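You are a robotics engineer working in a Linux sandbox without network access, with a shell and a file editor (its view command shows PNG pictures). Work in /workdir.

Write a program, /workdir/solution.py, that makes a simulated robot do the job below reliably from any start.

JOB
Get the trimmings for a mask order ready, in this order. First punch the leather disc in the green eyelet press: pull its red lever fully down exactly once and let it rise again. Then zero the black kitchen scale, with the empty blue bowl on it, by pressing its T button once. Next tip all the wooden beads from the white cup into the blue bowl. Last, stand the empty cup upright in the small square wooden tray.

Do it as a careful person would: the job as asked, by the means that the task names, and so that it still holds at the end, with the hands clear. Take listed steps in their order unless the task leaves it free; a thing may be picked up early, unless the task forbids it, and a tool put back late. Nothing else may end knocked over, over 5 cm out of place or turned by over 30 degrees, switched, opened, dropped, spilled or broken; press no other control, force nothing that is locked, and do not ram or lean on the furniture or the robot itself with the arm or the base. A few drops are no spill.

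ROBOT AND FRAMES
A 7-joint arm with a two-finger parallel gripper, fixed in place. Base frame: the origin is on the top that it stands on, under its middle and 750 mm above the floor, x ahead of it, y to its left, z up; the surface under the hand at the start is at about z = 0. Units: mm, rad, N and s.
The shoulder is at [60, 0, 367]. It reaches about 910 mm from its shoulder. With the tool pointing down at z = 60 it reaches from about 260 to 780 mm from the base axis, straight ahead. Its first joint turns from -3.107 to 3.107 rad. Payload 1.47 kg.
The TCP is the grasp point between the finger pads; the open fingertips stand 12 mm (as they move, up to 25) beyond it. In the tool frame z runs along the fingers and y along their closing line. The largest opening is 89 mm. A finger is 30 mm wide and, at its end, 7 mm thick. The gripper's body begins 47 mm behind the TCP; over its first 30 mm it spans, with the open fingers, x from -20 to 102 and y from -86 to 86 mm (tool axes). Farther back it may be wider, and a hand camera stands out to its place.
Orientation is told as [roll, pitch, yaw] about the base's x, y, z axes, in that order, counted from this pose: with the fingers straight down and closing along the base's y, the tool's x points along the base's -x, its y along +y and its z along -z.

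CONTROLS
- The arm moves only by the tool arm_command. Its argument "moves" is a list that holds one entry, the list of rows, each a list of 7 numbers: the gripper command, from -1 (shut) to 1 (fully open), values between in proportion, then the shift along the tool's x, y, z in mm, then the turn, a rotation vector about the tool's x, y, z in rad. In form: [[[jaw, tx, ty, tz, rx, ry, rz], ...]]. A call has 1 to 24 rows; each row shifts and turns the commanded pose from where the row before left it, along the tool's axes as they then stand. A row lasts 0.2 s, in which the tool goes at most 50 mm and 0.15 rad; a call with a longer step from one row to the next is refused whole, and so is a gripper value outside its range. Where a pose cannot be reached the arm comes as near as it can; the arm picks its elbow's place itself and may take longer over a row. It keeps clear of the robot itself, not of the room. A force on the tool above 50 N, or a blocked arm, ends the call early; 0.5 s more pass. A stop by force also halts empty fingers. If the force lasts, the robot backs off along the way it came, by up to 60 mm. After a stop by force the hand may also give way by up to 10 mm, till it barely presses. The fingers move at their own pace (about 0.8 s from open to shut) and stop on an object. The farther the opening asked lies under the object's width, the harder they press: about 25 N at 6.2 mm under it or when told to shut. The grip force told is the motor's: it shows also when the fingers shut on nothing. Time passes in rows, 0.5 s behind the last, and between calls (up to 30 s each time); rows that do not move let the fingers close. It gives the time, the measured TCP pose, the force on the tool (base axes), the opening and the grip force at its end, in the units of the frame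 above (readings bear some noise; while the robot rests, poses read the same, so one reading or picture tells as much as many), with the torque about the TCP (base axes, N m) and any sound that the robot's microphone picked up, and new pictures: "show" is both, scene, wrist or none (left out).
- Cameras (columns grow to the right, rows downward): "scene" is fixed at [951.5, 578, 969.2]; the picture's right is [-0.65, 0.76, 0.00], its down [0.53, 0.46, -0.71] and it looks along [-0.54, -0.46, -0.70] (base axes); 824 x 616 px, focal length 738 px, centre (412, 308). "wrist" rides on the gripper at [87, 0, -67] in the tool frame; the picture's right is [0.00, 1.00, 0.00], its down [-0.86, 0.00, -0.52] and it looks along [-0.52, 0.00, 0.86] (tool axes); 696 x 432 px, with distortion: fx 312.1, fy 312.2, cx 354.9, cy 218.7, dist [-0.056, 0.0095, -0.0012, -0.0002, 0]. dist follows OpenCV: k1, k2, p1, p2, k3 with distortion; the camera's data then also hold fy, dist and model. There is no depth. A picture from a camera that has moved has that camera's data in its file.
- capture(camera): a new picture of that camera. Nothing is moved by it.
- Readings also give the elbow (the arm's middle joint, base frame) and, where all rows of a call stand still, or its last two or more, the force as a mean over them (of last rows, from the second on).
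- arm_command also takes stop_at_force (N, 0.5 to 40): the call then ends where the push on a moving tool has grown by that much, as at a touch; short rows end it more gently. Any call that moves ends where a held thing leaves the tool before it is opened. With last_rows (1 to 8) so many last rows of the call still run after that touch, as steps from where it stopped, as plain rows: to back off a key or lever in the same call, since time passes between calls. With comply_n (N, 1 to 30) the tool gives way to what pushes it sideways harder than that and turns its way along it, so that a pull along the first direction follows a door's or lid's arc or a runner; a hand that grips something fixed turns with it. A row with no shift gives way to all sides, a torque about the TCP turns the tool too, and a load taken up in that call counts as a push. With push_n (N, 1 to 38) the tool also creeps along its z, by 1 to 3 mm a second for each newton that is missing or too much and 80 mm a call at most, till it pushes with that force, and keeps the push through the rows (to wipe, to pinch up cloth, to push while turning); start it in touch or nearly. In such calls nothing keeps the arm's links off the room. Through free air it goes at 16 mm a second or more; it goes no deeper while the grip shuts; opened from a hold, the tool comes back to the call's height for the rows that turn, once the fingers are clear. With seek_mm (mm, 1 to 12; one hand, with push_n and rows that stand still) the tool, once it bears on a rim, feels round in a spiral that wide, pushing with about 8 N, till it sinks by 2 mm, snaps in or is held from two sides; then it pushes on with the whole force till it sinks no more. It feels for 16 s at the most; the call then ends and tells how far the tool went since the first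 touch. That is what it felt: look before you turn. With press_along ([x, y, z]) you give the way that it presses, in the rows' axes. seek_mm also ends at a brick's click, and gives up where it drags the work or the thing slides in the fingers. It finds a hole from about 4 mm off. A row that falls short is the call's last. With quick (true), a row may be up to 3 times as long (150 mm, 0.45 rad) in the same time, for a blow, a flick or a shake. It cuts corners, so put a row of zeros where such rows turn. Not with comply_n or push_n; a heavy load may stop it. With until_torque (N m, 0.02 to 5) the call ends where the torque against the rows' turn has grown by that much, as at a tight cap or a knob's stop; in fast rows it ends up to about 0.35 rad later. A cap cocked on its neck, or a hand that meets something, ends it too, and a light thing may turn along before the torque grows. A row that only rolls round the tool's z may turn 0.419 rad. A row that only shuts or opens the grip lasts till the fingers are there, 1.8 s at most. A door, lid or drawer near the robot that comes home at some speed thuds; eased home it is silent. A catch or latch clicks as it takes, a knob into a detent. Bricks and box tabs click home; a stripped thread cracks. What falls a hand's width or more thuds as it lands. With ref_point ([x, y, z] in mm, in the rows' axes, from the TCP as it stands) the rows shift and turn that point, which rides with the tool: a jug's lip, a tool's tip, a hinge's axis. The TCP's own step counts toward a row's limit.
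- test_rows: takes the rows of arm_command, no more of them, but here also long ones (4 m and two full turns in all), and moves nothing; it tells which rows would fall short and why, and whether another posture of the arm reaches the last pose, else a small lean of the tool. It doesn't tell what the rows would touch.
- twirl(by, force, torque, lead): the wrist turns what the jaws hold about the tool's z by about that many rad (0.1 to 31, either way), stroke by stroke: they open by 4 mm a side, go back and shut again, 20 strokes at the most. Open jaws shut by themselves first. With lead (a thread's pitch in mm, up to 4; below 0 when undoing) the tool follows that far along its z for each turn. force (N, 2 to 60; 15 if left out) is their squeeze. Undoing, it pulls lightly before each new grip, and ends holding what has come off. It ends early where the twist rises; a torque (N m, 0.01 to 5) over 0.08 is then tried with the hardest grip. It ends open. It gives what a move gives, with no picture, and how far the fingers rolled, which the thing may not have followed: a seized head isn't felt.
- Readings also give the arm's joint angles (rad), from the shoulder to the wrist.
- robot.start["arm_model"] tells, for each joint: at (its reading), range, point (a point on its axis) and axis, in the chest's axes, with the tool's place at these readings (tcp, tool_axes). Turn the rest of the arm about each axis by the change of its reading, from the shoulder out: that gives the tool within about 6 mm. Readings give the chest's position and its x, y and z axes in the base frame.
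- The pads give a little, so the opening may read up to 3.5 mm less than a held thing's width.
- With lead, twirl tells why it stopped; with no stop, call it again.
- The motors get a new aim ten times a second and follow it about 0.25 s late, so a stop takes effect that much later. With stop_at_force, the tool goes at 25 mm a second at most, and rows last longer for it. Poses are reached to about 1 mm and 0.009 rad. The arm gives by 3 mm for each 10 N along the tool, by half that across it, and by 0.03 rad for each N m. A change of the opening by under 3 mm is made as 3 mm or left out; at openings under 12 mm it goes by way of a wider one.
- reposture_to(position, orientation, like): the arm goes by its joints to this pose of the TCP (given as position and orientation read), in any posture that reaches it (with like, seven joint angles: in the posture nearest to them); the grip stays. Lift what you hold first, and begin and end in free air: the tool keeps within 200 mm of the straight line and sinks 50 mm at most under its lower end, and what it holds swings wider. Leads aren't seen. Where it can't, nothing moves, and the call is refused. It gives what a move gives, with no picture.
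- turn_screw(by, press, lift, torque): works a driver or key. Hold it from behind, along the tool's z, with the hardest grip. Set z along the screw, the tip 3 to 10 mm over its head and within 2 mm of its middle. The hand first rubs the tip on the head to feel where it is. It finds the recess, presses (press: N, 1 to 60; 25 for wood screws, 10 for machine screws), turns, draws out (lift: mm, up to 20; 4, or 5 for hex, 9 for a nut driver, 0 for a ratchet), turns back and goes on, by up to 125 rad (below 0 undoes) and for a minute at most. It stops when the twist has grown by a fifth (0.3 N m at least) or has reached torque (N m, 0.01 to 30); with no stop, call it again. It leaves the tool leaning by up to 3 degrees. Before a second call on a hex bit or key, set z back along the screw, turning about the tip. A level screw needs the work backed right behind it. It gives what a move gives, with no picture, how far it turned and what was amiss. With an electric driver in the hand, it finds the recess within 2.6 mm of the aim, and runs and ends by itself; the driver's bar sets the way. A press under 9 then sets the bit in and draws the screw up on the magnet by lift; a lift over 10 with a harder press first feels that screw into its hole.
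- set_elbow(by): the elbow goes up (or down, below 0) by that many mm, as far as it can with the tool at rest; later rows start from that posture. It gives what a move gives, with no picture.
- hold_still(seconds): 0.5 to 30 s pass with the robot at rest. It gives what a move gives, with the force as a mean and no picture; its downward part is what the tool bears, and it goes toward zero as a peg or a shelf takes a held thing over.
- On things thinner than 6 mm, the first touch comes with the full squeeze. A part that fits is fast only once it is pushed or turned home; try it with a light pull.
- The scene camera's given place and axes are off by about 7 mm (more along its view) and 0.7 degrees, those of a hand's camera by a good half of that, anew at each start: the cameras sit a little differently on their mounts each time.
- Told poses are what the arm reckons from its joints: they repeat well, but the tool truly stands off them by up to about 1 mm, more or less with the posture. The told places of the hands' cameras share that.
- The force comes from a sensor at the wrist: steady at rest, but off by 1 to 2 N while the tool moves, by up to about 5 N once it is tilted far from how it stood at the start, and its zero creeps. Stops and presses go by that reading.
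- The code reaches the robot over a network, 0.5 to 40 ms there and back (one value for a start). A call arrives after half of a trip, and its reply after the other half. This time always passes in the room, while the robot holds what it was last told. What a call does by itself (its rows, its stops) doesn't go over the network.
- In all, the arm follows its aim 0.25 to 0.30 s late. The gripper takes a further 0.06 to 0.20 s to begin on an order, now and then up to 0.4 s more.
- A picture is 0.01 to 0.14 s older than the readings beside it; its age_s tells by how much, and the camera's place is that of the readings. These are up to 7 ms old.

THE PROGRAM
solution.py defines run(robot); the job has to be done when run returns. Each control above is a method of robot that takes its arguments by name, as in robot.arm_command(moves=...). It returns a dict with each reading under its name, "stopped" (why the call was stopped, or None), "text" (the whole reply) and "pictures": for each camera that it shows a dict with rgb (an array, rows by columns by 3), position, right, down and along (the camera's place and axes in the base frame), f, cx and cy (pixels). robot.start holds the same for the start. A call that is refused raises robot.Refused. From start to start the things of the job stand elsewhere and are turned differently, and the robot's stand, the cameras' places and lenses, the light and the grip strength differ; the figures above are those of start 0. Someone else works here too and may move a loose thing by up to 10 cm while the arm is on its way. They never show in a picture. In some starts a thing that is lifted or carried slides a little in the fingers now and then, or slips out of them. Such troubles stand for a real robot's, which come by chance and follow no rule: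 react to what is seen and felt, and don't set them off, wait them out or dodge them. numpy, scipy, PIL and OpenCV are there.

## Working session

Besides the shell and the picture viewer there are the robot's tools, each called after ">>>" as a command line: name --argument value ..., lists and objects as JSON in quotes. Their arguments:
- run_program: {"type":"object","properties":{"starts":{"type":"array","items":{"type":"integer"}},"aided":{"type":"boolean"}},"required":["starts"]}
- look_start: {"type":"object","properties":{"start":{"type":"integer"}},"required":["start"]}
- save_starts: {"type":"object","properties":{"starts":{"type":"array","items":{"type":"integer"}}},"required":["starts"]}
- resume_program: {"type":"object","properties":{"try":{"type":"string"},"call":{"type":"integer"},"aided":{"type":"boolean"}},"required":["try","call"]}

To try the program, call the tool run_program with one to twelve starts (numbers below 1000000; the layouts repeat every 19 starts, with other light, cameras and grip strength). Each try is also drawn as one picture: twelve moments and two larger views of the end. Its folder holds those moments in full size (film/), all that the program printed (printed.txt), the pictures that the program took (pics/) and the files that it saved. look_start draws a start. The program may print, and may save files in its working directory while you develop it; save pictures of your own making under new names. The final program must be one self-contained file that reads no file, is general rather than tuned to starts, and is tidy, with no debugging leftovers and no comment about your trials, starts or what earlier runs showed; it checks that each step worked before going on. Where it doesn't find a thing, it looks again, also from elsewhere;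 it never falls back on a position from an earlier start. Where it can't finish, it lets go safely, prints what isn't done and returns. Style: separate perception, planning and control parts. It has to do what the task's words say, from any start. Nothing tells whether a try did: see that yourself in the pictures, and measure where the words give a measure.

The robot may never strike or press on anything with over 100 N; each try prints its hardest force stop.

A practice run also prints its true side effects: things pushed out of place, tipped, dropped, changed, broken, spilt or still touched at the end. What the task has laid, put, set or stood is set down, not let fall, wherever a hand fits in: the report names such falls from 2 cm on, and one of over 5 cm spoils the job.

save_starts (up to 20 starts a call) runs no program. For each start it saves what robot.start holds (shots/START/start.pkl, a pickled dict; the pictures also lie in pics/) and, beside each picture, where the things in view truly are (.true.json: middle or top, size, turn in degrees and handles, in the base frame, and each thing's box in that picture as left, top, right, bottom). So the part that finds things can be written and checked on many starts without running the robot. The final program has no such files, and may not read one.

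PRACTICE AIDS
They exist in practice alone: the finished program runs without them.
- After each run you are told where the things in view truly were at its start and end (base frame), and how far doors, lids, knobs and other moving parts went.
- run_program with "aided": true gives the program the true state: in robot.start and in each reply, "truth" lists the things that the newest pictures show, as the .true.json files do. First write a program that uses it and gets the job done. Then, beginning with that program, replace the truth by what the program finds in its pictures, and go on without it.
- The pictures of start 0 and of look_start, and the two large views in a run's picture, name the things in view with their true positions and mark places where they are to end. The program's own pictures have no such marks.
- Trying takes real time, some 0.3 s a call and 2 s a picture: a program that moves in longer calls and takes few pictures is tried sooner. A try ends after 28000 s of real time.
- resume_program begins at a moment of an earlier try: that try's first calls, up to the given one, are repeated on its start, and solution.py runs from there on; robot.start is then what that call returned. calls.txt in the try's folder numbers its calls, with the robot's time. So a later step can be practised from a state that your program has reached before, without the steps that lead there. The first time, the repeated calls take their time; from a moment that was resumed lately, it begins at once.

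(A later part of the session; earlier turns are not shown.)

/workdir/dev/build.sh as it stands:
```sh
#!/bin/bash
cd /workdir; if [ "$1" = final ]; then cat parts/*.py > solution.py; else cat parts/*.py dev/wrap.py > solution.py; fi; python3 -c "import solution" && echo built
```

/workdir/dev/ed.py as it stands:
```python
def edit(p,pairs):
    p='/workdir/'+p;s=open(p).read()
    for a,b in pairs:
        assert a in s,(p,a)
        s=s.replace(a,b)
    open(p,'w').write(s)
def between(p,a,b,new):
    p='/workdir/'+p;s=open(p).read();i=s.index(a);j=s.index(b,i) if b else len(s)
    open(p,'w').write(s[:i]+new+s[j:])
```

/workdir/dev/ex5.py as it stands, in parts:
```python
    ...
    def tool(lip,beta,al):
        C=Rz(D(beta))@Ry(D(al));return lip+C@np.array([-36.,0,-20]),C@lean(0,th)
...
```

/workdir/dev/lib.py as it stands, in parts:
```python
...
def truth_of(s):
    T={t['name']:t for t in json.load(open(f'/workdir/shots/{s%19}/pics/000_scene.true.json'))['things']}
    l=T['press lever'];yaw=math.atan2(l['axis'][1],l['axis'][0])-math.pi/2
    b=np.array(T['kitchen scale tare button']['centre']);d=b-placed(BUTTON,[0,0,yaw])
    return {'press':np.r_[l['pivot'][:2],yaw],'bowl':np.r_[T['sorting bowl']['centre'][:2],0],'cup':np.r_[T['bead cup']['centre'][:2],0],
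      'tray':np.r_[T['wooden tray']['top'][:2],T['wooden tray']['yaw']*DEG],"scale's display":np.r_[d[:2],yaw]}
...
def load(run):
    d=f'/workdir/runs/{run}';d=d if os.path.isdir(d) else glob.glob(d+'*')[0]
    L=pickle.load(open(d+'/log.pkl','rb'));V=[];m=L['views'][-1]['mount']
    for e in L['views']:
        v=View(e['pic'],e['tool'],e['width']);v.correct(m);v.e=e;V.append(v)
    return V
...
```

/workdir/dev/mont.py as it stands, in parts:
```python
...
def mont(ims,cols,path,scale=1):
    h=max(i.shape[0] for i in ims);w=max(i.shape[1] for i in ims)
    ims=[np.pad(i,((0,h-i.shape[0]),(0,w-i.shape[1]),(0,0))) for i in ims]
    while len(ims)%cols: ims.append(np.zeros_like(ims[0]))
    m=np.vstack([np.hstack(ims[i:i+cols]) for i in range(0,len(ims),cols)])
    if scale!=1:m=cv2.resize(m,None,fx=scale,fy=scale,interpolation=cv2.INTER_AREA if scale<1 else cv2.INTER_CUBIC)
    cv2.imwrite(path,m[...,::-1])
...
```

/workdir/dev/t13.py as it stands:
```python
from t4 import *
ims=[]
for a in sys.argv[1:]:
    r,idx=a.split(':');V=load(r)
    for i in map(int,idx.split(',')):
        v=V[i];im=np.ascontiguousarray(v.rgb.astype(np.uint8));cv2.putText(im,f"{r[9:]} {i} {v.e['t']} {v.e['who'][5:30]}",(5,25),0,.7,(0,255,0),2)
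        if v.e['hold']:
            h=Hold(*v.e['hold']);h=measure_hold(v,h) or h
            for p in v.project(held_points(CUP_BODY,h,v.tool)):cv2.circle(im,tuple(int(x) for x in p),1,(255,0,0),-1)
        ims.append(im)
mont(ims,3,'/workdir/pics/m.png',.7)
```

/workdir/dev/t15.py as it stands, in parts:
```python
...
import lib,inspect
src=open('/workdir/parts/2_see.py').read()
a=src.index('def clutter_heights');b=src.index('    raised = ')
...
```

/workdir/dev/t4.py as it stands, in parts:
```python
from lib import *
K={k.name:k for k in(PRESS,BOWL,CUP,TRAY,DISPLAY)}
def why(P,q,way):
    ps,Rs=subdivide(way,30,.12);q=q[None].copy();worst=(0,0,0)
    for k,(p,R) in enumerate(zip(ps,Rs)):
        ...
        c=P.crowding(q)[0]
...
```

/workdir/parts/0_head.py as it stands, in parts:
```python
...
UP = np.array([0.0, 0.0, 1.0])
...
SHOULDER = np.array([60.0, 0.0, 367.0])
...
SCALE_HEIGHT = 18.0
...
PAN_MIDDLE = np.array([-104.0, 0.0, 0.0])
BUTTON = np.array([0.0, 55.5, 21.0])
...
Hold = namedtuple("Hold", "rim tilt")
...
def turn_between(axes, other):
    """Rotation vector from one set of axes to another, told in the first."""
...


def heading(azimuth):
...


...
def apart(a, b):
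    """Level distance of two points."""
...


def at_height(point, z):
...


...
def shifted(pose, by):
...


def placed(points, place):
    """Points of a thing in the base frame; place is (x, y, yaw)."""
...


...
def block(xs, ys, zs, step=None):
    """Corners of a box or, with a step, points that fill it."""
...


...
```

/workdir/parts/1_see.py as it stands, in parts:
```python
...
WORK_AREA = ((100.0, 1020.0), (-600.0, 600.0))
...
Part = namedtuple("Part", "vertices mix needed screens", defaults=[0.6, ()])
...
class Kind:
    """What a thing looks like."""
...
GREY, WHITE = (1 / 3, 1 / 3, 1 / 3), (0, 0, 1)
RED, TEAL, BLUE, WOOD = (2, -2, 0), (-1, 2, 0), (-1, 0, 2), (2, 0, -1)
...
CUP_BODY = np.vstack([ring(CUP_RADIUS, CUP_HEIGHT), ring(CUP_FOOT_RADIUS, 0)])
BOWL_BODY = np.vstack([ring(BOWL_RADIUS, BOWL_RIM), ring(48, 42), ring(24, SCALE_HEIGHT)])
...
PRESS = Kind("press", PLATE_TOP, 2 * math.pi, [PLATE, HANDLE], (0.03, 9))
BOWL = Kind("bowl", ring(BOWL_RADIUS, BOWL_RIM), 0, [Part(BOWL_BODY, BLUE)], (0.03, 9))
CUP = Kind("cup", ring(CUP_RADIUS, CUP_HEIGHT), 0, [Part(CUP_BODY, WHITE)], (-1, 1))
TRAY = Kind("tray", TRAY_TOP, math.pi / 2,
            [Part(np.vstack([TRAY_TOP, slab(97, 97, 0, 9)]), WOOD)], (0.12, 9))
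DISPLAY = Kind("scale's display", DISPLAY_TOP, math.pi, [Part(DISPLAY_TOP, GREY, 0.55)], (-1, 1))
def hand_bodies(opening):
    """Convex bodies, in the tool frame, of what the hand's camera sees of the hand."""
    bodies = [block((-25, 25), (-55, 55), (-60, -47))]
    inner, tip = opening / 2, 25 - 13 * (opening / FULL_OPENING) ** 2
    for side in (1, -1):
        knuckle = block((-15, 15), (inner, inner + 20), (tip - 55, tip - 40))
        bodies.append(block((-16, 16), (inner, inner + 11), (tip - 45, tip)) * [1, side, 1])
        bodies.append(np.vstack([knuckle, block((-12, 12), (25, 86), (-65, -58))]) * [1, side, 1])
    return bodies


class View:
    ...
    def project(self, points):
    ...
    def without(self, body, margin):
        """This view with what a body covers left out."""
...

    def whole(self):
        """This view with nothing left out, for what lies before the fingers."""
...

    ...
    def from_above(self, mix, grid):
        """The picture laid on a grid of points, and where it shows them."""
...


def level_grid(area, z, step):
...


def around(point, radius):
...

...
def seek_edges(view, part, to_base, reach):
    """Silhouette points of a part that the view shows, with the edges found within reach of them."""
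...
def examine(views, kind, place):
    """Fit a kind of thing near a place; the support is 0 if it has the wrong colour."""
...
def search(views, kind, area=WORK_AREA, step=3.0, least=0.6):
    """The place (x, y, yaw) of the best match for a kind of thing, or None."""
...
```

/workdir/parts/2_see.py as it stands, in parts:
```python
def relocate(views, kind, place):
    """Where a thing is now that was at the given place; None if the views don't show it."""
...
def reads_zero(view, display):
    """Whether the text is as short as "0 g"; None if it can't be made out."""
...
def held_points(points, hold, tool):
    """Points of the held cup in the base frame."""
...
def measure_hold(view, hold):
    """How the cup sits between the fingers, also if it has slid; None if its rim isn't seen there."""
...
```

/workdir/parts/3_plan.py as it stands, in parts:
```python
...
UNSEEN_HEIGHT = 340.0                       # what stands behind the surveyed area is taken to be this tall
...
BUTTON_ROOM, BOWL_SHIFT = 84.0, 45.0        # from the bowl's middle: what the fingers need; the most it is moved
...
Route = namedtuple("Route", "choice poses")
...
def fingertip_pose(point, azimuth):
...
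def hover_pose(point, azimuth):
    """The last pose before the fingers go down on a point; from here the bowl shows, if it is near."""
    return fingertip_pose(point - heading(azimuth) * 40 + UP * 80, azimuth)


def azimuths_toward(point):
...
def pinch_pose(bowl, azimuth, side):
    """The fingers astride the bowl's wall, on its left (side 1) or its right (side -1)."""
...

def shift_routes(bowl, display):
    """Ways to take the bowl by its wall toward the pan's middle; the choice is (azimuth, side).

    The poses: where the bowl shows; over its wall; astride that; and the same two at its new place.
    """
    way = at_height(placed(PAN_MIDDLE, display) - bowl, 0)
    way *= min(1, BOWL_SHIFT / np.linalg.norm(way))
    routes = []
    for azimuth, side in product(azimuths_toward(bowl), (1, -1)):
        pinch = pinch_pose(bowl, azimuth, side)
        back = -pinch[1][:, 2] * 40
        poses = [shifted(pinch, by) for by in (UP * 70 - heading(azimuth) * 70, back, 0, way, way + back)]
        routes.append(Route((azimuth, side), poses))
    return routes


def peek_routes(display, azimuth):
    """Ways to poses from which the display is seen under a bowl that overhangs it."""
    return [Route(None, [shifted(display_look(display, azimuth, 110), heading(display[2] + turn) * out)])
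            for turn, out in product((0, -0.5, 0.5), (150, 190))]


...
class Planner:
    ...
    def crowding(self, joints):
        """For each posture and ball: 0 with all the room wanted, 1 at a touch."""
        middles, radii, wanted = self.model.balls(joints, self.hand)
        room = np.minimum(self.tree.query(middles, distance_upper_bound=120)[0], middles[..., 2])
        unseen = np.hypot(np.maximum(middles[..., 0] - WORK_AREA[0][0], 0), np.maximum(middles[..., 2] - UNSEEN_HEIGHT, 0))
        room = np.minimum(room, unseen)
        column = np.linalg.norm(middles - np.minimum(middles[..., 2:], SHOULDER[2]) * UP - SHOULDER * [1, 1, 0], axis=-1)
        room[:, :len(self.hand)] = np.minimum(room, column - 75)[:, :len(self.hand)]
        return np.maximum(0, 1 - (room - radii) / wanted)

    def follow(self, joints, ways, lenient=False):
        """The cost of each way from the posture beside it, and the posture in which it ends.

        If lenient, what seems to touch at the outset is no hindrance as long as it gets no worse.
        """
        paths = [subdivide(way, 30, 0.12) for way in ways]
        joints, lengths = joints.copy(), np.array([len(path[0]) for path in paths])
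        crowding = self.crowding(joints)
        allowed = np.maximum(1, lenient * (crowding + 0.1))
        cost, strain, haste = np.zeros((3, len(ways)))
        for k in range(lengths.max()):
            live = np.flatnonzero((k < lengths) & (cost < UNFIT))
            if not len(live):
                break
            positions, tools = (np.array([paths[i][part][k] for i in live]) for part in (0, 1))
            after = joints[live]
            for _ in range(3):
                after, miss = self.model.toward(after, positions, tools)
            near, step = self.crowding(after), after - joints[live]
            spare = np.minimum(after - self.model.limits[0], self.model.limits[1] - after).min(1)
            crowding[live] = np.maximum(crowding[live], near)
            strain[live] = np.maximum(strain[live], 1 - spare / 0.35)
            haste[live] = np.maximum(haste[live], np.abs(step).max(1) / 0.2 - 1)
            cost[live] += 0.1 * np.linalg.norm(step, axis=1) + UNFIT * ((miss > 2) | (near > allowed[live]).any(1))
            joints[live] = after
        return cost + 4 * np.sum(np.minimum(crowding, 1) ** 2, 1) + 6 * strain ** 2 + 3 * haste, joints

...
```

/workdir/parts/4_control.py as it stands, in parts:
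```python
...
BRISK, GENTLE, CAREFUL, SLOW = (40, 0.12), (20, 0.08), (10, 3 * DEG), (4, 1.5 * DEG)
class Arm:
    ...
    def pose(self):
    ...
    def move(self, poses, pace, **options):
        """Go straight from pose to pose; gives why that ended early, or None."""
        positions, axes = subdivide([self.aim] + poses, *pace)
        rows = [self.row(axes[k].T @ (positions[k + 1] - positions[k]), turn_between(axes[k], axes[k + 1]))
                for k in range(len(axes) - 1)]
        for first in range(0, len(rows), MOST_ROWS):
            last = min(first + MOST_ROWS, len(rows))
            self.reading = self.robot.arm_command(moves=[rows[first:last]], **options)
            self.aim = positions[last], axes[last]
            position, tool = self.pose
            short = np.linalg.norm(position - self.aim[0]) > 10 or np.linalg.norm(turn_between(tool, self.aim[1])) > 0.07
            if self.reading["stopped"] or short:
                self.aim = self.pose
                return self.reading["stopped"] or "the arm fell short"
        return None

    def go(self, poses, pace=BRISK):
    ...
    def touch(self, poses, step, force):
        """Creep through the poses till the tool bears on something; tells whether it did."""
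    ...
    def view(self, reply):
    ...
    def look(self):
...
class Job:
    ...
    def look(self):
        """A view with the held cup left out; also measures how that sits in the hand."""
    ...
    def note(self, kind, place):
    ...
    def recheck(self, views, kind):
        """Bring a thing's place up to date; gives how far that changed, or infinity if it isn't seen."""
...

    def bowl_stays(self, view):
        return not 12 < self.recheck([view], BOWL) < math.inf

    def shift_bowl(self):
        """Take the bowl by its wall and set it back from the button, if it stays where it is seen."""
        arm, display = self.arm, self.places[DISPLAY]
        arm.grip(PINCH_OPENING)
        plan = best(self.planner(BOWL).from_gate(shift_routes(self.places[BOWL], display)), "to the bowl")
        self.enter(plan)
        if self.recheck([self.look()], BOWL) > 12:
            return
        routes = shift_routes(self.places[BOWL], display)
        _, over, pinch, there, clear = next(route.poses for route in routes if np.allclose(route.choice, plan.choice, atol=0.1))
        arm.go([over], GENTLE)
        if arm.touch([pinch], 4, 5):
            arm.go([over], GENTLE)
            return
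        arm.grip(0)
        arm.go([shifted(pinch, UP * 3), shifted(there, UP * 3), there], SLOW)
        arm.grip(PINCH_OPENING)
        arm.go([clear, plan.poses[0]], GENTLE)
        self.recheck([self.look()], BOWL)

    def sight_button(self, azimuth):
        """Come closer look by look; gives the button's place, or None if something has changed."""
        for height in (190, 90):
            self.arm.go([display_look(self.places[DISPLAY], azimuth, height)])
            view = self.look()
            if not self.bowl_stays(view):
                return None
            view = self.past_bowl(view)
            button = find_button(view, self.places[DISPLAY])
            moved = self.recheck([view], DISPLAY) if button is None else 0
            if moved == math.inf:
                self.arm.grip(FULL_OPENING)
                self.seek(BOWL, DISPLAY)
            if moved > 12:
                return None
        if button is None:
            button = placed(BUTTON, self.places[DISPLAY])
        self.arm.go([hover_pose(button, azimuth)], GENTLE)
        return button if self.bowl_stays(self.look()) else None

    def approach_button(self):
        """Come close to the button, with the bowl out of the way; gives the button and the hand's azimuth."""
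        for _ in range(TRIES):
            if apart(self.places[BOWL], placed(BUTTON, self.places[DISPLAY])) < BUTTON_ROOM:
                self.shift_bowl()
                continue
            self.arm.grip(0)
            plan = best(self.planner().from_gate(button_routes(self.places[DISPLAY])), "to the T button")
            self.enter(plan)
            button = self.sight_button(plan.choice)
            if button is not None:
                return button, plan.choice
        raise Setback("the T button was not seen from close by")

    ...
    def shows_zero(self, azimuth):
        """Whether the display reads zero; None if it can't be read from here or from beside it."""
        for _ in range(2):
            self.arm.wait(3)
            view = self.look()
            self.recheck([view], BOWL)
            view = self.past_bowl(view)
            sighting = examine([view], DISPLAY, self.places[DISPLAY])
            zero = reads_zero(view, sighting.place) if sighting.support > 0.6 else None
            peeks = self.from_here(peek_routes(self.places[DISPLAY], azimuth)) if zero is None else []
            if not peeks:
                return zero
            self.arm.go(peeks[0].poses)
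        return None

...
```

```bash
cd /workdir; grep -v "view " runs/019_start120/events.txt | sed 's/<approach_button<zero_scale//; s/ q \[[^]]*\]//' | cut -c1-140; cd dev; python3 t13.py 019_start120:1,2,3,4,7,8
```

```text
  grip 28.0 28.1 [0.6, 0.0, -0.2] [0.0, 0.04, 0.01]
  plan from_gate<shift_bowl 66 of 90 (np.float64(0.24), array([-17.36, -57.3 ]), array([-0.02, -0.06,  0.11,  1.83,  0.05,  0.82,  0.43]), a
  plan from_here<from_here<rise<take_posture<enter<shift_bowl 3 of 3 (np.float64(0.12), np.float64(0.0), None, array([ 0.  , -0.02,  0.08,  
  move go<rise<take_posture<enter<shift_bowl t 91.0 p [638.6  48.8 500.7] F [0.4, -0.1, -0.2] w 28.1   
  repost dt 1.5 p [637.4  58.5 500.3] dq 0.03
  move go<enter<shift_bowl t 94.9 p [667.8  61.8 143.4] F [0.3, 0.1, 0.0] w 28.1   
  note bowl [753.95  93.21  -0.07]
  move go<shift_bowl t 96.3 p [712.2  37.6 106.6] F [0.4, 0.0, -0.1] w 28.1   
  move touch<shift_bowl t 99.1 p [732.7  40.8  72.5] F [0.3, 0.0, -0.1] w 28.1 {'stop_at_force': 5}  
  grip 0 6.5 [0.4, 0.0, 0.2] [0.01, 0.01, 0.0]
  move go<shift_bowl t 103.8 p [694.2  63.5  73.6] F [0.8, -0.1, 0.9] w 6.5   
  grip 28.0 28.1 [0.6, 0.0, -0.1] [0.0, 0.05, 0.01]
  move go<shift_bowl t 106.6 p [667.4  62.7 142.1] F [0.2, -0.1, -0.3] w 28.1   
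  note bowl [715.38 112.2   -0.02]
  grip 0 0.0 [0.2, 0.0, -0.2] [0.0, 0.0, 0.0]
  plan from_gate 45 of 45 (np.float64(0.22), np.float64(6.9691994782408075), array([ 0.01, -0.02,  0.06,  1.75,  0.03,  0.92, -0.06]), array
  plan from_here<from_here<rise<take_posture<enter 3 of 3 (np.float64(0.12), np.float64(0.0), None, array([ 0.03, -0.06,  0.06,  1.83,  0.04
  move go<rise<take_posture<enter t 110.8 p [637.2  59.4 500. ] F [0.4, 0.0, 0.1] w 0.0   
  repost dt 1.4 p [637.9  48.5 499.7] dq 0.03
  move go<enter t 114.9 p [677.2  51.8 241.7] F [0.0, -0.2, -0.2] w 0.0   
  move go<sight_button t 116.5 p [677.3  51.8 240.6] F [0.2, -0.3, -0.2] w 0.0   
  note bowl [716.1  112.52  -0.01]
  button [805.88  90.96  21.  ]
  move go<sight_button t 117.7 p [678.3  52.  141.4] F [0.5, -0.4, 0.0] w 0.0   
  note bowl [715.59 111.92   0.03]
  button [805.16  90.26  21.  ]
  move go<sight_button t 119.3 p [767.6  86.2 130.8] F [0.1, -0.3, 0.0] w 0.0   
  move go<press_button<zero_scale t 121.2 p [808.3  91.4  58.5] F [0.3, -0.1, -0.1] w 0.0   
  move touch<press_button<zero_scale t 125.5 p [808.5  91.5  47.3] F [0.9, -0.1, 2.0] w 0.0 {'stop_at_force': 6} STOP stopped in row 19: the
  move go<press_button<zero_scale t 128.2 p [675.9  51.2 140. ] F [0.7, -0.2, -0.1] w 0.0   
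  note bowl [716.15 112.2    0.06]
  reads_zero None
  plan from_here<from_here<shows_zero<zero_scale 6 of 6 (np.float64(0.06), np.float64(0.0), None, array([-0.4 ,  0.66,  0.26,  1.86,  0.01, 
  move go<shows_zero<zero_scale t 133.2 p [717.3 -92.2 158.7] F [0.5, 0.3, 0.3] w 0.0   
  reads_zero None
  plan from_here<from_here<shows_zero<zero_scale 6 of 6 (np.float64(0.0), np.float64(0.0), None, array([-0.4 ,  0.66,  0.26,  1.86,  0.02,  
  move go<shows_zero<zero_scale t 137.6 p [716.7 -93.8 159.4] F [0.5, -0.1, 0.1] w 0.0   
```

View /workdir/pics/m.png

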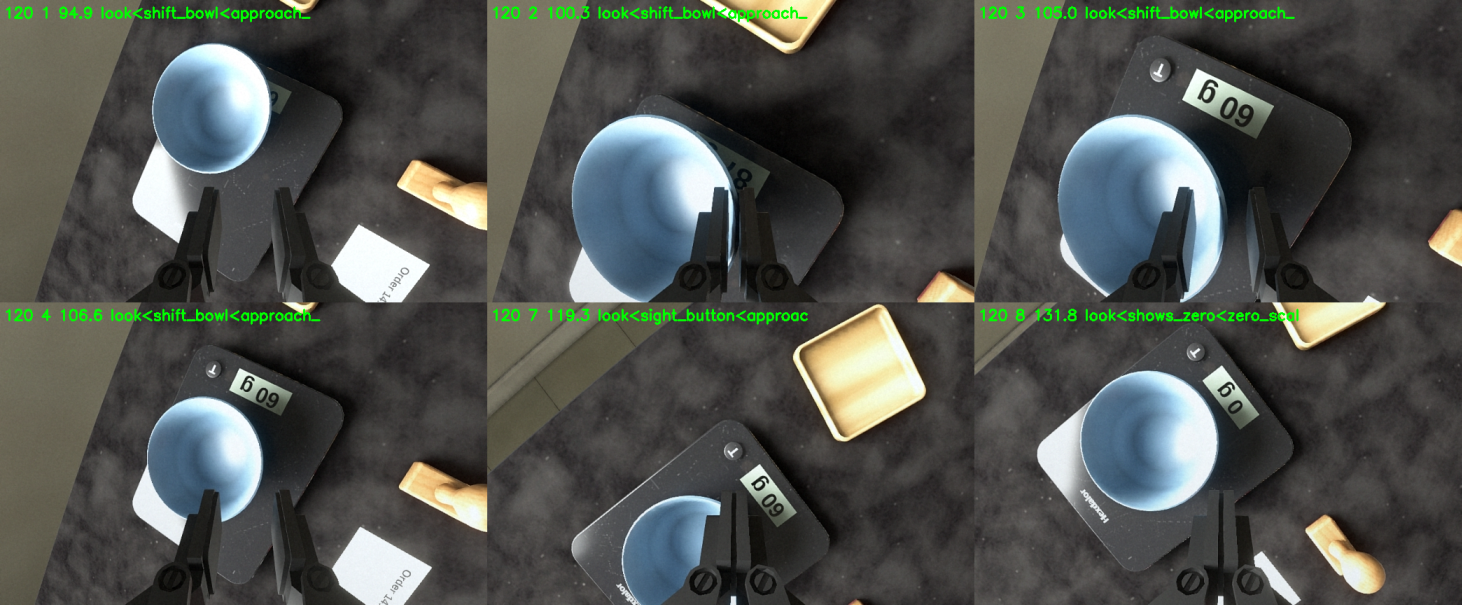

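```bash
cd /workdir/dev; cat > t30.py <<'EOF'
from t4 import *
V=load('019_start120');print([ (i,v.e['who'][10:25]) for i,v in enumerate(V)])
pl=V[-1].e['places'];d=pl["scale's display"];b=pl['bowl'];print(d,b,truth_of(120))
print(examine([V[7]],BOWL,b),examine([V[7].whole()],BOWL,b))
ims=[]
for i in (7,8,9):
    v=V[i].without(placed(BOWL_BODY,b),4);s=examine([v],DISPLAY,d);print(i,s,reads_zero(v,s.place),reads_zero(V[i],s.place))
    if i==7:v=V[i]
    im=(v.rgb*(0.5+0.5*v.clear[...,None])).astype(np.uint8);im=np.ascontiguousarray(im)
    for p in v.project(placed(block((-8,5),(-27,27),(18,18)),s.place)):cv2.circle(im,tuple(int(x) for x in p),1,(255,0,0),-1)
    ims.append(im)
mont(ims,3,'/workdir/pics/m.png',.7)
EOF
python3 t30.py
```

```text
[(0, 'shift_bowl<appr'), (1, 'shift_bowl<appr'), (2, 'shift_bowl<appr'), (3, 'shift_bowl<appr'), (4, 'shift_bowl<appr'), (5, 'sight_button<ap'), (6, 'sight_button<ap'), (7, 'sight_button<ap'), (8, 'shows_zero<zero'), (9, 'shows_zero<zero')]
[767.33  52.43   5.49] [716.15 112.2    0.06] {'press': array([410.  , 368.  ,  -0.79]), 'bowl': array([694., 126.,   0.]), 'cup': array([316., 259.,   0.]), 'tray': array([899.  , -26.  ,  -0.94]), "scale's display": array([767.76,  51.76,  -0.79])}
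Sighting(place=array([716.88, 111.84,   0.03]), support=np.float64(0.4722222222222222)) Sighting(place=array([716.8 , 111.85,   0.03]), support=np.float64(0.7380952380952381))
7 Sighting(place=array([767.03,  51.68,   5.5 ]), support=np.float64(1.0)) None None
8 Sighting(place=array([768.36,  51.95,   5.5 ]), support=np.float64(1.0)) None None
9 Sighting(place=array([767.34,  54.5 ,   5.5 ]), support=np.float64(1.0)) None None
```

View /workdir/pics/m.png

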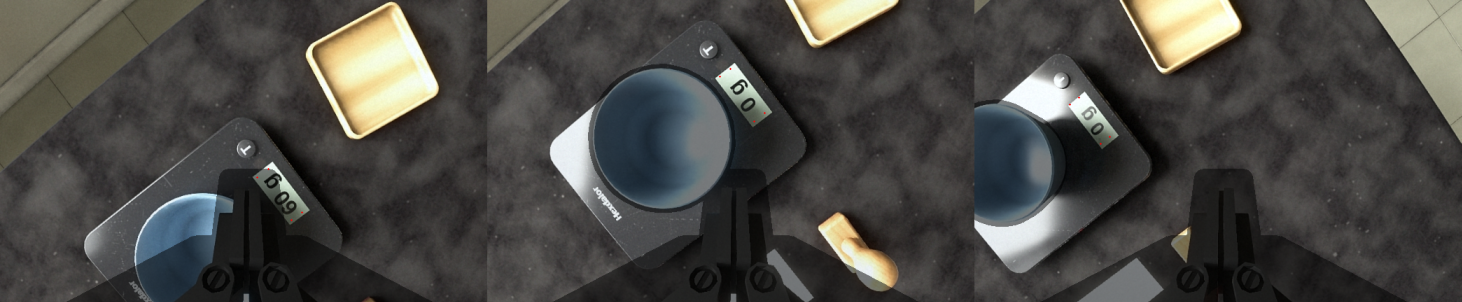

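```bash
cd /workdir/dev; cat > t31.py <<'EOF'
from t4 import *
def prof(view,display):
    step = 0.5
    light, shown = view.from_above(GREY, placed(level_grid(((-8, 5), (-27, 27)), SCALE_HEIGHT, step), display))
    paper = cv2.dilate(light, np.ones((25, 25), np.uint8))
    darkness = 1 - light.min(1) / (paper.max(1) + 1)
    inked = np.flatnonzero(darkness > 0.5 * darkness.max())
    return shown.all(),round(float(darkness.max()),2),inked[0]*step-27,inked[-1]*step-27,light
ims=[]
for r in ['019_start120']+sorted(os.path.basename(d) for d in glob.glob('/workdir/runs/016_*')):
  V=load(r)
  for i,v in enumerate(V):
    if 'shows_zero' in v.e['who'] or (r[:3]=='019' and i==7):
        d=v.e['places']["scale's display"];s=examine([v.without(placed(BOWL_BODY,V[-1].e['places']['bowl']),4)],DISPLAY,d)
        *a,l=prof(v,s.place);print(r,i,round(s.support,2),*a,reads_zero(v,s.place))
        l,_=v.from_above(GREY, placed(level_grid(((-15,15), (-33, 33)), SCALE_HEIGHT, .25), s.place));ims.append(np.repeat(l.T[:,:,None],3,2).astype(np.uint8))
mont(ims,6,'/workdir/pics/m.png',.8)
EOF
python3 t31.py
```

```text
019_start120 7 1.0 False 0.93 -20.5 20.5 None
019_start120 8 1.0 True 0.88 -22.5 13.5 None
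019_start120 9 1.0 True 0.93 -25.0 6.0 None
016_start108 11 1.0 True 0.83 -15.0 13.5 True
016_start109 11 1.0 True 0.84 -15.0 13.5 True
016_start110 11 1.0 True 0.86 -15.0 13.5 True
016_start111 11 1.0 True 0.87 -15.0 13.5 True
016_start112 11 1.0 True 0.84 -15.0 13.5 True
016_start113 11 1.0 True 0.85 -15.0 13.5 True
016_start114 11 1.0 True 0.83 -14.5 13.5 True
016_start115 11 1.0 True 0.82 -15.0 13.5 True
016_start120 11 0.82 True 0.86 -27.0 24.0 False
016_start120 12 1.0 True 0.97 -22.5 13.0 None
016_start120 15 0.85 True 0.85 -27.0 24.5 False
016_start120 16 1.0 True 0.97 -16.5 12.0 True
016_start26 11 1.0 True 0.76 -15.0 13.5 True
```

View /workdir/pics/m.png

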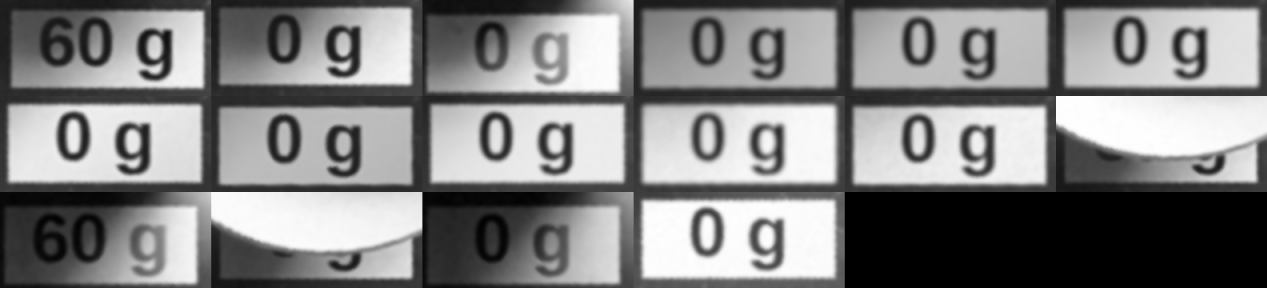

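```bash
cd /workdir; cat > /tmp/e.py <<'EOF'
import sys; sys.path.insert(0,'/workdir/dev')
from ed import *
edit('parts/2_see.py',[('''    paper = cv2.dilate(light, np.ones((25, 25), np.uint8))
    darkness = 1 - light.min(1) / (paper.max(1) + 1)
    if not shown.all() or darkness.max() < 0.15:
        return None
    inked = np.flatnonzero(darkness > 0.5 * darkness.max())
''','''    paper = cv2.morphologyEx(light, cv2.MORPH_CLOSE, np.ones((25, 1), np.uint8))
    darkness = ((paper - light) / (paper + 15)).max(1)
    if not shown.all() or darkness.max() < 0.15:
        return None
    inked = np.flatnonzero(darkness > 0.3 * darkness.max())
''')])
edit('parts/1_see.py',[("block((-12, 12), (25, 86), (-65, -58))","block((-12, 12), (25, 50 + 0.8 * inner), (-65, -58))"),
("bodies = [block((-25, 25), (-55, 55), (-60, -47))]","bodies = [block((-25, 25), (-55, 55), (-60, -47))]")])
EOF
python3 /tmp/e.py; cd dev; cat > t32.py <<'EOF'
from t4 import *
from collections import Counter
C=Counter();S=[]
for d in sorted(glob.glob('/workdir/runs/01[01689]_*')):
  if not os.path.exists(d+'/log.pkl'):continue
  r=os.path.basename(d);V=load(r)
  for i,v in enumerate(V):
    w=v.e['who'];k='after' if 'shows_zero' in w or ('zero_scale' in w and 'button' not in w) else 'before' if 'sight_button' in w else None
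    if not k or v.tool[0][2]>200:continue
    pl=V[min(i+1,len(V)-1)].e['places'];u=v.without(placed(BOWL_BODY,pl['bowl']),4);s=examine([u],DISPLAY,pl["scale's display"])
    z=reads_zero(u,s.place) if s.support>.6 else None;C[k,z]+=1
    if z!=(k=='after'):print(r,i,k,z,round(s.support,2))
print(C)
V=load('019_start120');print(examine([V[7]],BOWL,V[7].e['places']['bowl']));W=load('016_start108');ims=[]
for v in (V[7],V[1],W[7],W[8],W[12],W[17]):ims.append((v.rgb*(0.5+0.5*v.clear[...,None])).astype(np.uint8))
mont(ims,3,'/workdir/pics/m.png',.6)
EOF
python3 t32.py
```

```text
010_start11 11 after None 0.52
011_start20 11 after None 1.0
011_start20 12 after None 0.42
016_start120 11 after None 0.79
016_start120 12 after False 1.0
016_start120 14 before None 0.85
016_start120 15 after None 0.85
018_start120 2 before None 0.91
018_start120 3 after None 0.18
018_start120 4 after None 1.0
019_start120 7 before None 1.0
Counter({('after', True): 27, ('before', False): 23, ('after', None): 7, ('before', None): 3, ('after', False): 1})
Sighting(place=array([716.78, 111.81,   0.03]), support=np.float64(0.5555555555555556))
```

View /workdir/pics/m.png

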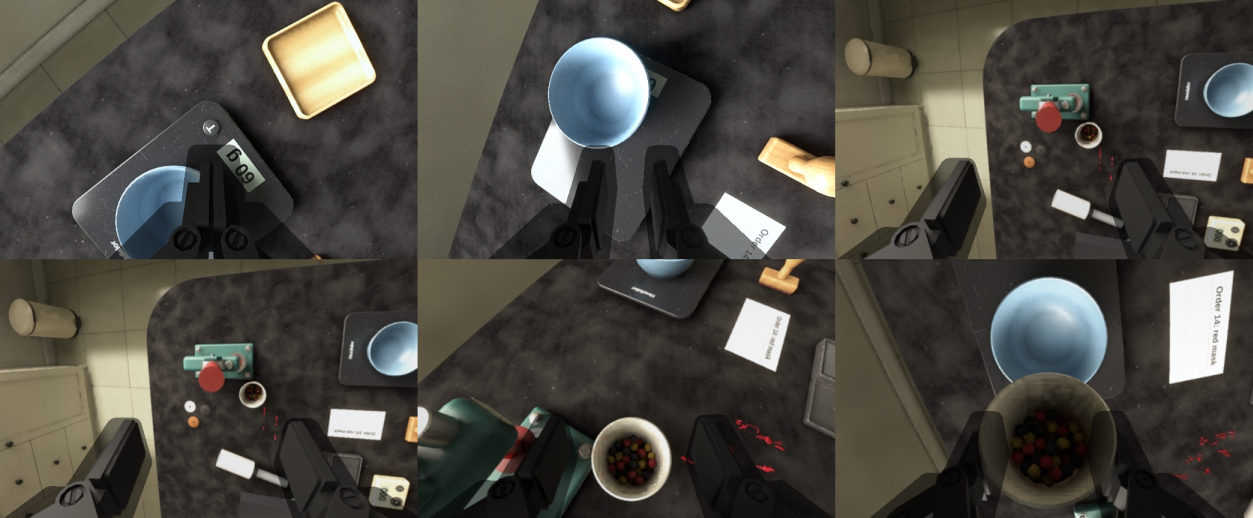

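```bash
cd /workdir/dev; cat > t33.py <<'EOF'
from t4 import *
V=load('019_start120');v0=V[7]
def fake(pose):
    R=pose[1]@v0.tool[1].T;v=copy.copy(v0);v.origin=pose[0]+R@(v0.origin-v0.tool[0]);v.axes=v0.axes@R.T;return v
for s in (6,1):
  T=truth_of(s);d=T["scale's display"];b=placed(BUTTON,d)
  for short,up in ((40,80),(55,80),(60,90)):
   out=[]
   for az in azimuths_toward(b):
    v=fake(fingertip_pose(b-heading(az)*short+UP*up,az));vis=[]
    for x,y in product(range(-90,-30,6),range(-30,31,6)):
        p=placed([x,y,0],d)
        if apart(p,b)<86:vis.append(seek_edges(v,BOWL.parts[0],lambda q:placed(q,[p[0],p[1],0]),3)[3]/60)
    out.append(min(vis))
   print(s,short,up,np.array(out))
EOF
python3 t33.py
```

```text
6 40 80 [0.27 0.27 0.28 0.3  0.48]
6 55 80 [0.37 0.33 0.37 0.37 0.55]
6 60 90 [0.43 0.4  0.42 0.43 0.6 ]
1 40 80 [0.27 0.23 0.43 0.27 0.62]
1 55 80 [0.37 0.37 0.5  0.38 0.7 ]
1 60 90 [0.45 0.4  0.53 0.48 0.73]
```

```bash
cd /workdir; cat > /tmp/e.py <<'EOF'
import sys; sys.path.insert(0,'/workdir/dev')
from ed import *
edit('parts/1_see.py',[("[Part(BOWL_BODY, BLUE)]","[Part(BOWL_BODY, BLUE, 0.4)]")])
edit('parts/3_plan.py',[("point - heading(azimuth) * 40 + UP * 80","point - heading(azimuth) * 50 + UP * 80")])
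EOF
python3 /tmp/e.py; cd dev; cat > t34.py <<'EOF'
from t4 import *
# bowl relocation in every single view, from a stale place 60 mm off
rng=np.random.default_rng(0);n=bad=none=0
for d in sorted(glob.glob('/workdir/runs/016_*'))+glob.glob('/workdir/runs/011_start2[1-4]'):
  r=os.path.basename(d)
  if r in('016_start120',):continue
  V=load(r);T=truth_of(int(r.split('start')[1]))['bowl']
  for i,v in enumerate(V):
    if i<7:continue
    if v.e['hold']:h=Hold(*v.e['hold']);h=measure_hold(v,h) or h;v=v.without(held_points(CUP_BODY,h,v.tool),10)
    p=relocate([v],BOWL,T+heading(rng.uniform(0,6.3))*60);n+=1
    if p is None:none+=1
    elif apart(p,T)>4:bad+=1;print(r,i,v.e['who'][10:30],p-T,examine([v],BOWL,p).support)
print(n,none,bad)
V=load('017_start120');print(relocate([V[0]],BOWL,np.array([694,126,0.])))
EOF
time python3 t34.py
```

```text
016_start108 15 check_grip<approach_ [-3.19  8.62  0.29] 1.0
016_start112 15 check_grip<approach_ [-4.61 13.26 -0.27] 0.7833333333333333
016_start112 20 tip<empty_cup<pour<w [-14.5   -9.97   0.11] 0.475
016_start115 26 cup_in_tray<stand<wi [ 0.96 -4.14  0.12] 0.9622641509433962
011_start21 21 stand<with_cup<stand [-2.29 -4.02 -0.05] 0.9583333333333334
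011_start22 19 tip<empty_cup<pour<w [ 5.3  16.31  0.06] 0.5833333333333334
265 129 6
None
real	0m18.553s
user	0m18.362s
sys	0m0.356s
```

```bash
cd /workdir; cat > /tmp/e.py <<'EOF'
import sys; sys.path.insert(0,'/workdir/dev')
from ed import *
edit('parts/1_see.py',[("[Part(BOWL_BODY, BLUE, 0.4)], (0.03, 9))\n","[Part(BOWL_BODY, BLUE)], (0.03, 9))\nHALF_HIDDEN_BOWL = Kind(\"bowl\", BOWL.top, 0, [Part(BOWL_BODY, BLUE, 0.4)], BOWL.tint)\n")])
edit('parts/4_control.py',[('''    def bowl_stays(self, view):
        return not 12 < self.recheck([view], BOWL) < math.inf

''',''),('''            if not self.bowl_stays(view):
''','''            if 12 < self.recheck([view], BOWL) < math.inf:
'''),('''        if button is None:
            button = placed(BUTTON, self.places[DISPLAY])
        self.arm.go([hover_pose(button, azimuth)], GENTLE)
        return button if self.bowl_stays(self.look()) else None
''','''        return placed(BUTTON, self.places[DISPLAY]) if button is None else button

    def button_is_clear(self, button, azimuth):
        """A last look, from just before the button, at whether the bowl leaves room for the fingers."""
        self.arm.go([hover_pose(button, azimuth)], GENTLE)
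        bowl = search([self.look()], HALF_HIDDEN_BOWL, around(button, 110), 2.5)
        if bowl is None or apart(bowl, button) > BUTTON_ROOM - 4:
            return True
        self.note(BOWL, bowl)
        return False
'''),('''            if button is not None:
                return button, plan.choice
''','''            if button is not None and self.button_is_clear(button, plan.choice):
                return button, plan.choice
'''),
('''        routes = shift_routes(self.places[BOWL], display)
        _, over, pinch, there, clear = next(route.poses for route in routes if np.allclose(route.choice, plan.choice, atol=0.1))
''','''        look, over, pinch, there, clear = shift_poses(self.places[BOWL], display, *plan.choice)
'''),("arm.go([clear, plan.poses[0]], GENTLE)","arm.go([clear, look], GENTLE)"),
('''        for _ in range(3):
            touched = arm.touch([fingertip_pose(button - UP * 12, azimuth)], 0.9, 6)''','''        for _ in range(2):
            touched = arm.touch([fingertip_pose(button - UP * 12, azimuth)], 0.9, 6)''')])
between('parts/3_plan.py','def shift_routes(','def peek_routes','''def shift_poses(bowl, display, azimuth, side):
    """For taking the bowl by its wall toward the pan's middle.

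    The poses: where the bowl shows; over its wall; astride that; at its new place; clear of it.
    """
    way = at_height(placed(PAN_MIDDLE, display) - bowl, 0)
    way *= BOWL_SHIFT / max(np.linalg.norm(way), BOWL_SHIFT)
    pinch = pinch_pose(bowl, azimuth, side)
    back = -pinch[1][:, 2] * 40
    return [shifted(pinch, by) for by in (UP * 70 - heading(azimuth) * 70, back, 0, way, way + back)]


def shift_routes(bowl, display):
    return [Route(choice, shift_poses(bowl, display, *choice)) for choice in product(azimuths_toward(bowl), (1, -1))]


''')
EOF
python3 /tmp/e.py; dev/build.sh; grep -n "def zero_scale" -A12 parts/4_control.py
```

```text
built
346:    def zero_scale(self):
347-        for _ in range(2):
348-            button, azimuth = self.approach_button()
349-            if not lies_within(self.places[BOWL], self.places[DISPLAY], SCALE_PAN):
350-                raise Setback("the bowl is not on the scale")
351-            felt = self.press_button(button, azimuth)
352-            zero = self.shows_zero(azimuth)
353-            if zero or (zero is None and felt):
354-                return
355-        raise Setback("the scale does not read zero")
356-
357-    # ---- The cup ----
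358-
```

```bash
cd /workdir; awk 'length>120{print FILENAME":"FNR": "$0}' parts/*.py; python3 -m pyflakes solution.py 2>&1 | head; python3 - <<'EOF'
import re,glob
src=''.join(open(f).read() for f in sorted(glob.glob('/workdir/parts/*.py')))
names=set(re.findall(r'def (\w+)',src))|set(re.findall(r'\b([A-Z][A-Z_]{2,})\b',src))
print([n for n in names if len(re.findall(r'\b'+n+r'\b',src))<2])
EOF
```

```text
parts/3_plan.py:356:         unseen = np.hypot(np.maximum(middles[..., 0] - WORK_AREA[0][0], 0), np.maximum(middles[..., 2] - UNSEEN_HEIGHT, 0))
parts/3_plan.py:358:         column = np.linalg.norm(middles - np.minimum(middles[..., 2:], SHOULDER[2]) * UP - SHOULDER * [1, 1, 0], axis=-1)
parts/4_control.py:51:             short = np.linalg.norm(position - self.aim[0]) > 10 or np.linalg.norm(turn_between(tool, self.aim[1])) > 0.07
python3.13: No module named pyflakes
['INTER_LINEAR', 'run', 'MORPH_ELLIPSE']
```

```bash
cd /workdir; cat > /tmp/e.py <<'EOF'
import sys; sys.path.insert(0,'/workdir/dev')
from ed import *
between('parts/3_plan.py','        room = np.minimum(self.tree.query','        return np.maximum(0, 1 - (room','''        heights = middles[..., 2]
        unseen = np.hypot(np.maximum(middles[..., 0] - WORK_AREA[0][0], 0), np.maximum(heights - UNSEEN_HEIGHT, 0))
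        room = np.min([self.tree.query(middles, distance_upper_bound=120)[0], heights, unseen], 0)
        offsets = middles[:, :len(self.hand)] - SHOULDER
        column = np.linalg.norm(np.maximum(offsets, [-np.inf, -np.inf, 0]), axis=-1) - 75
        room[:, :len(self.hand)] = np.minimum(room[:, :len(self.hand)], column)
''')
edit('parts/4_control.py',[('''            position, tool = self.pose
            short = np.linalg.norm(position - self.aim[0]) > 10 or np.linalg.norm(turn_between(tool, self.aim[1])) > 0.07
            if self.reading["stopped"] or short:
''','''            position, tool = self.pose
            off, askew = np.linalg.norm([position - self.aim[0], turn_between(tool, self.aim[1])], axis=1)
            if self.reading["stopped"] or off > 10 or askew > 0.07:
''')])
EOF
python3 /tmp/e.py; dev/build.sh
```

```text
built
```

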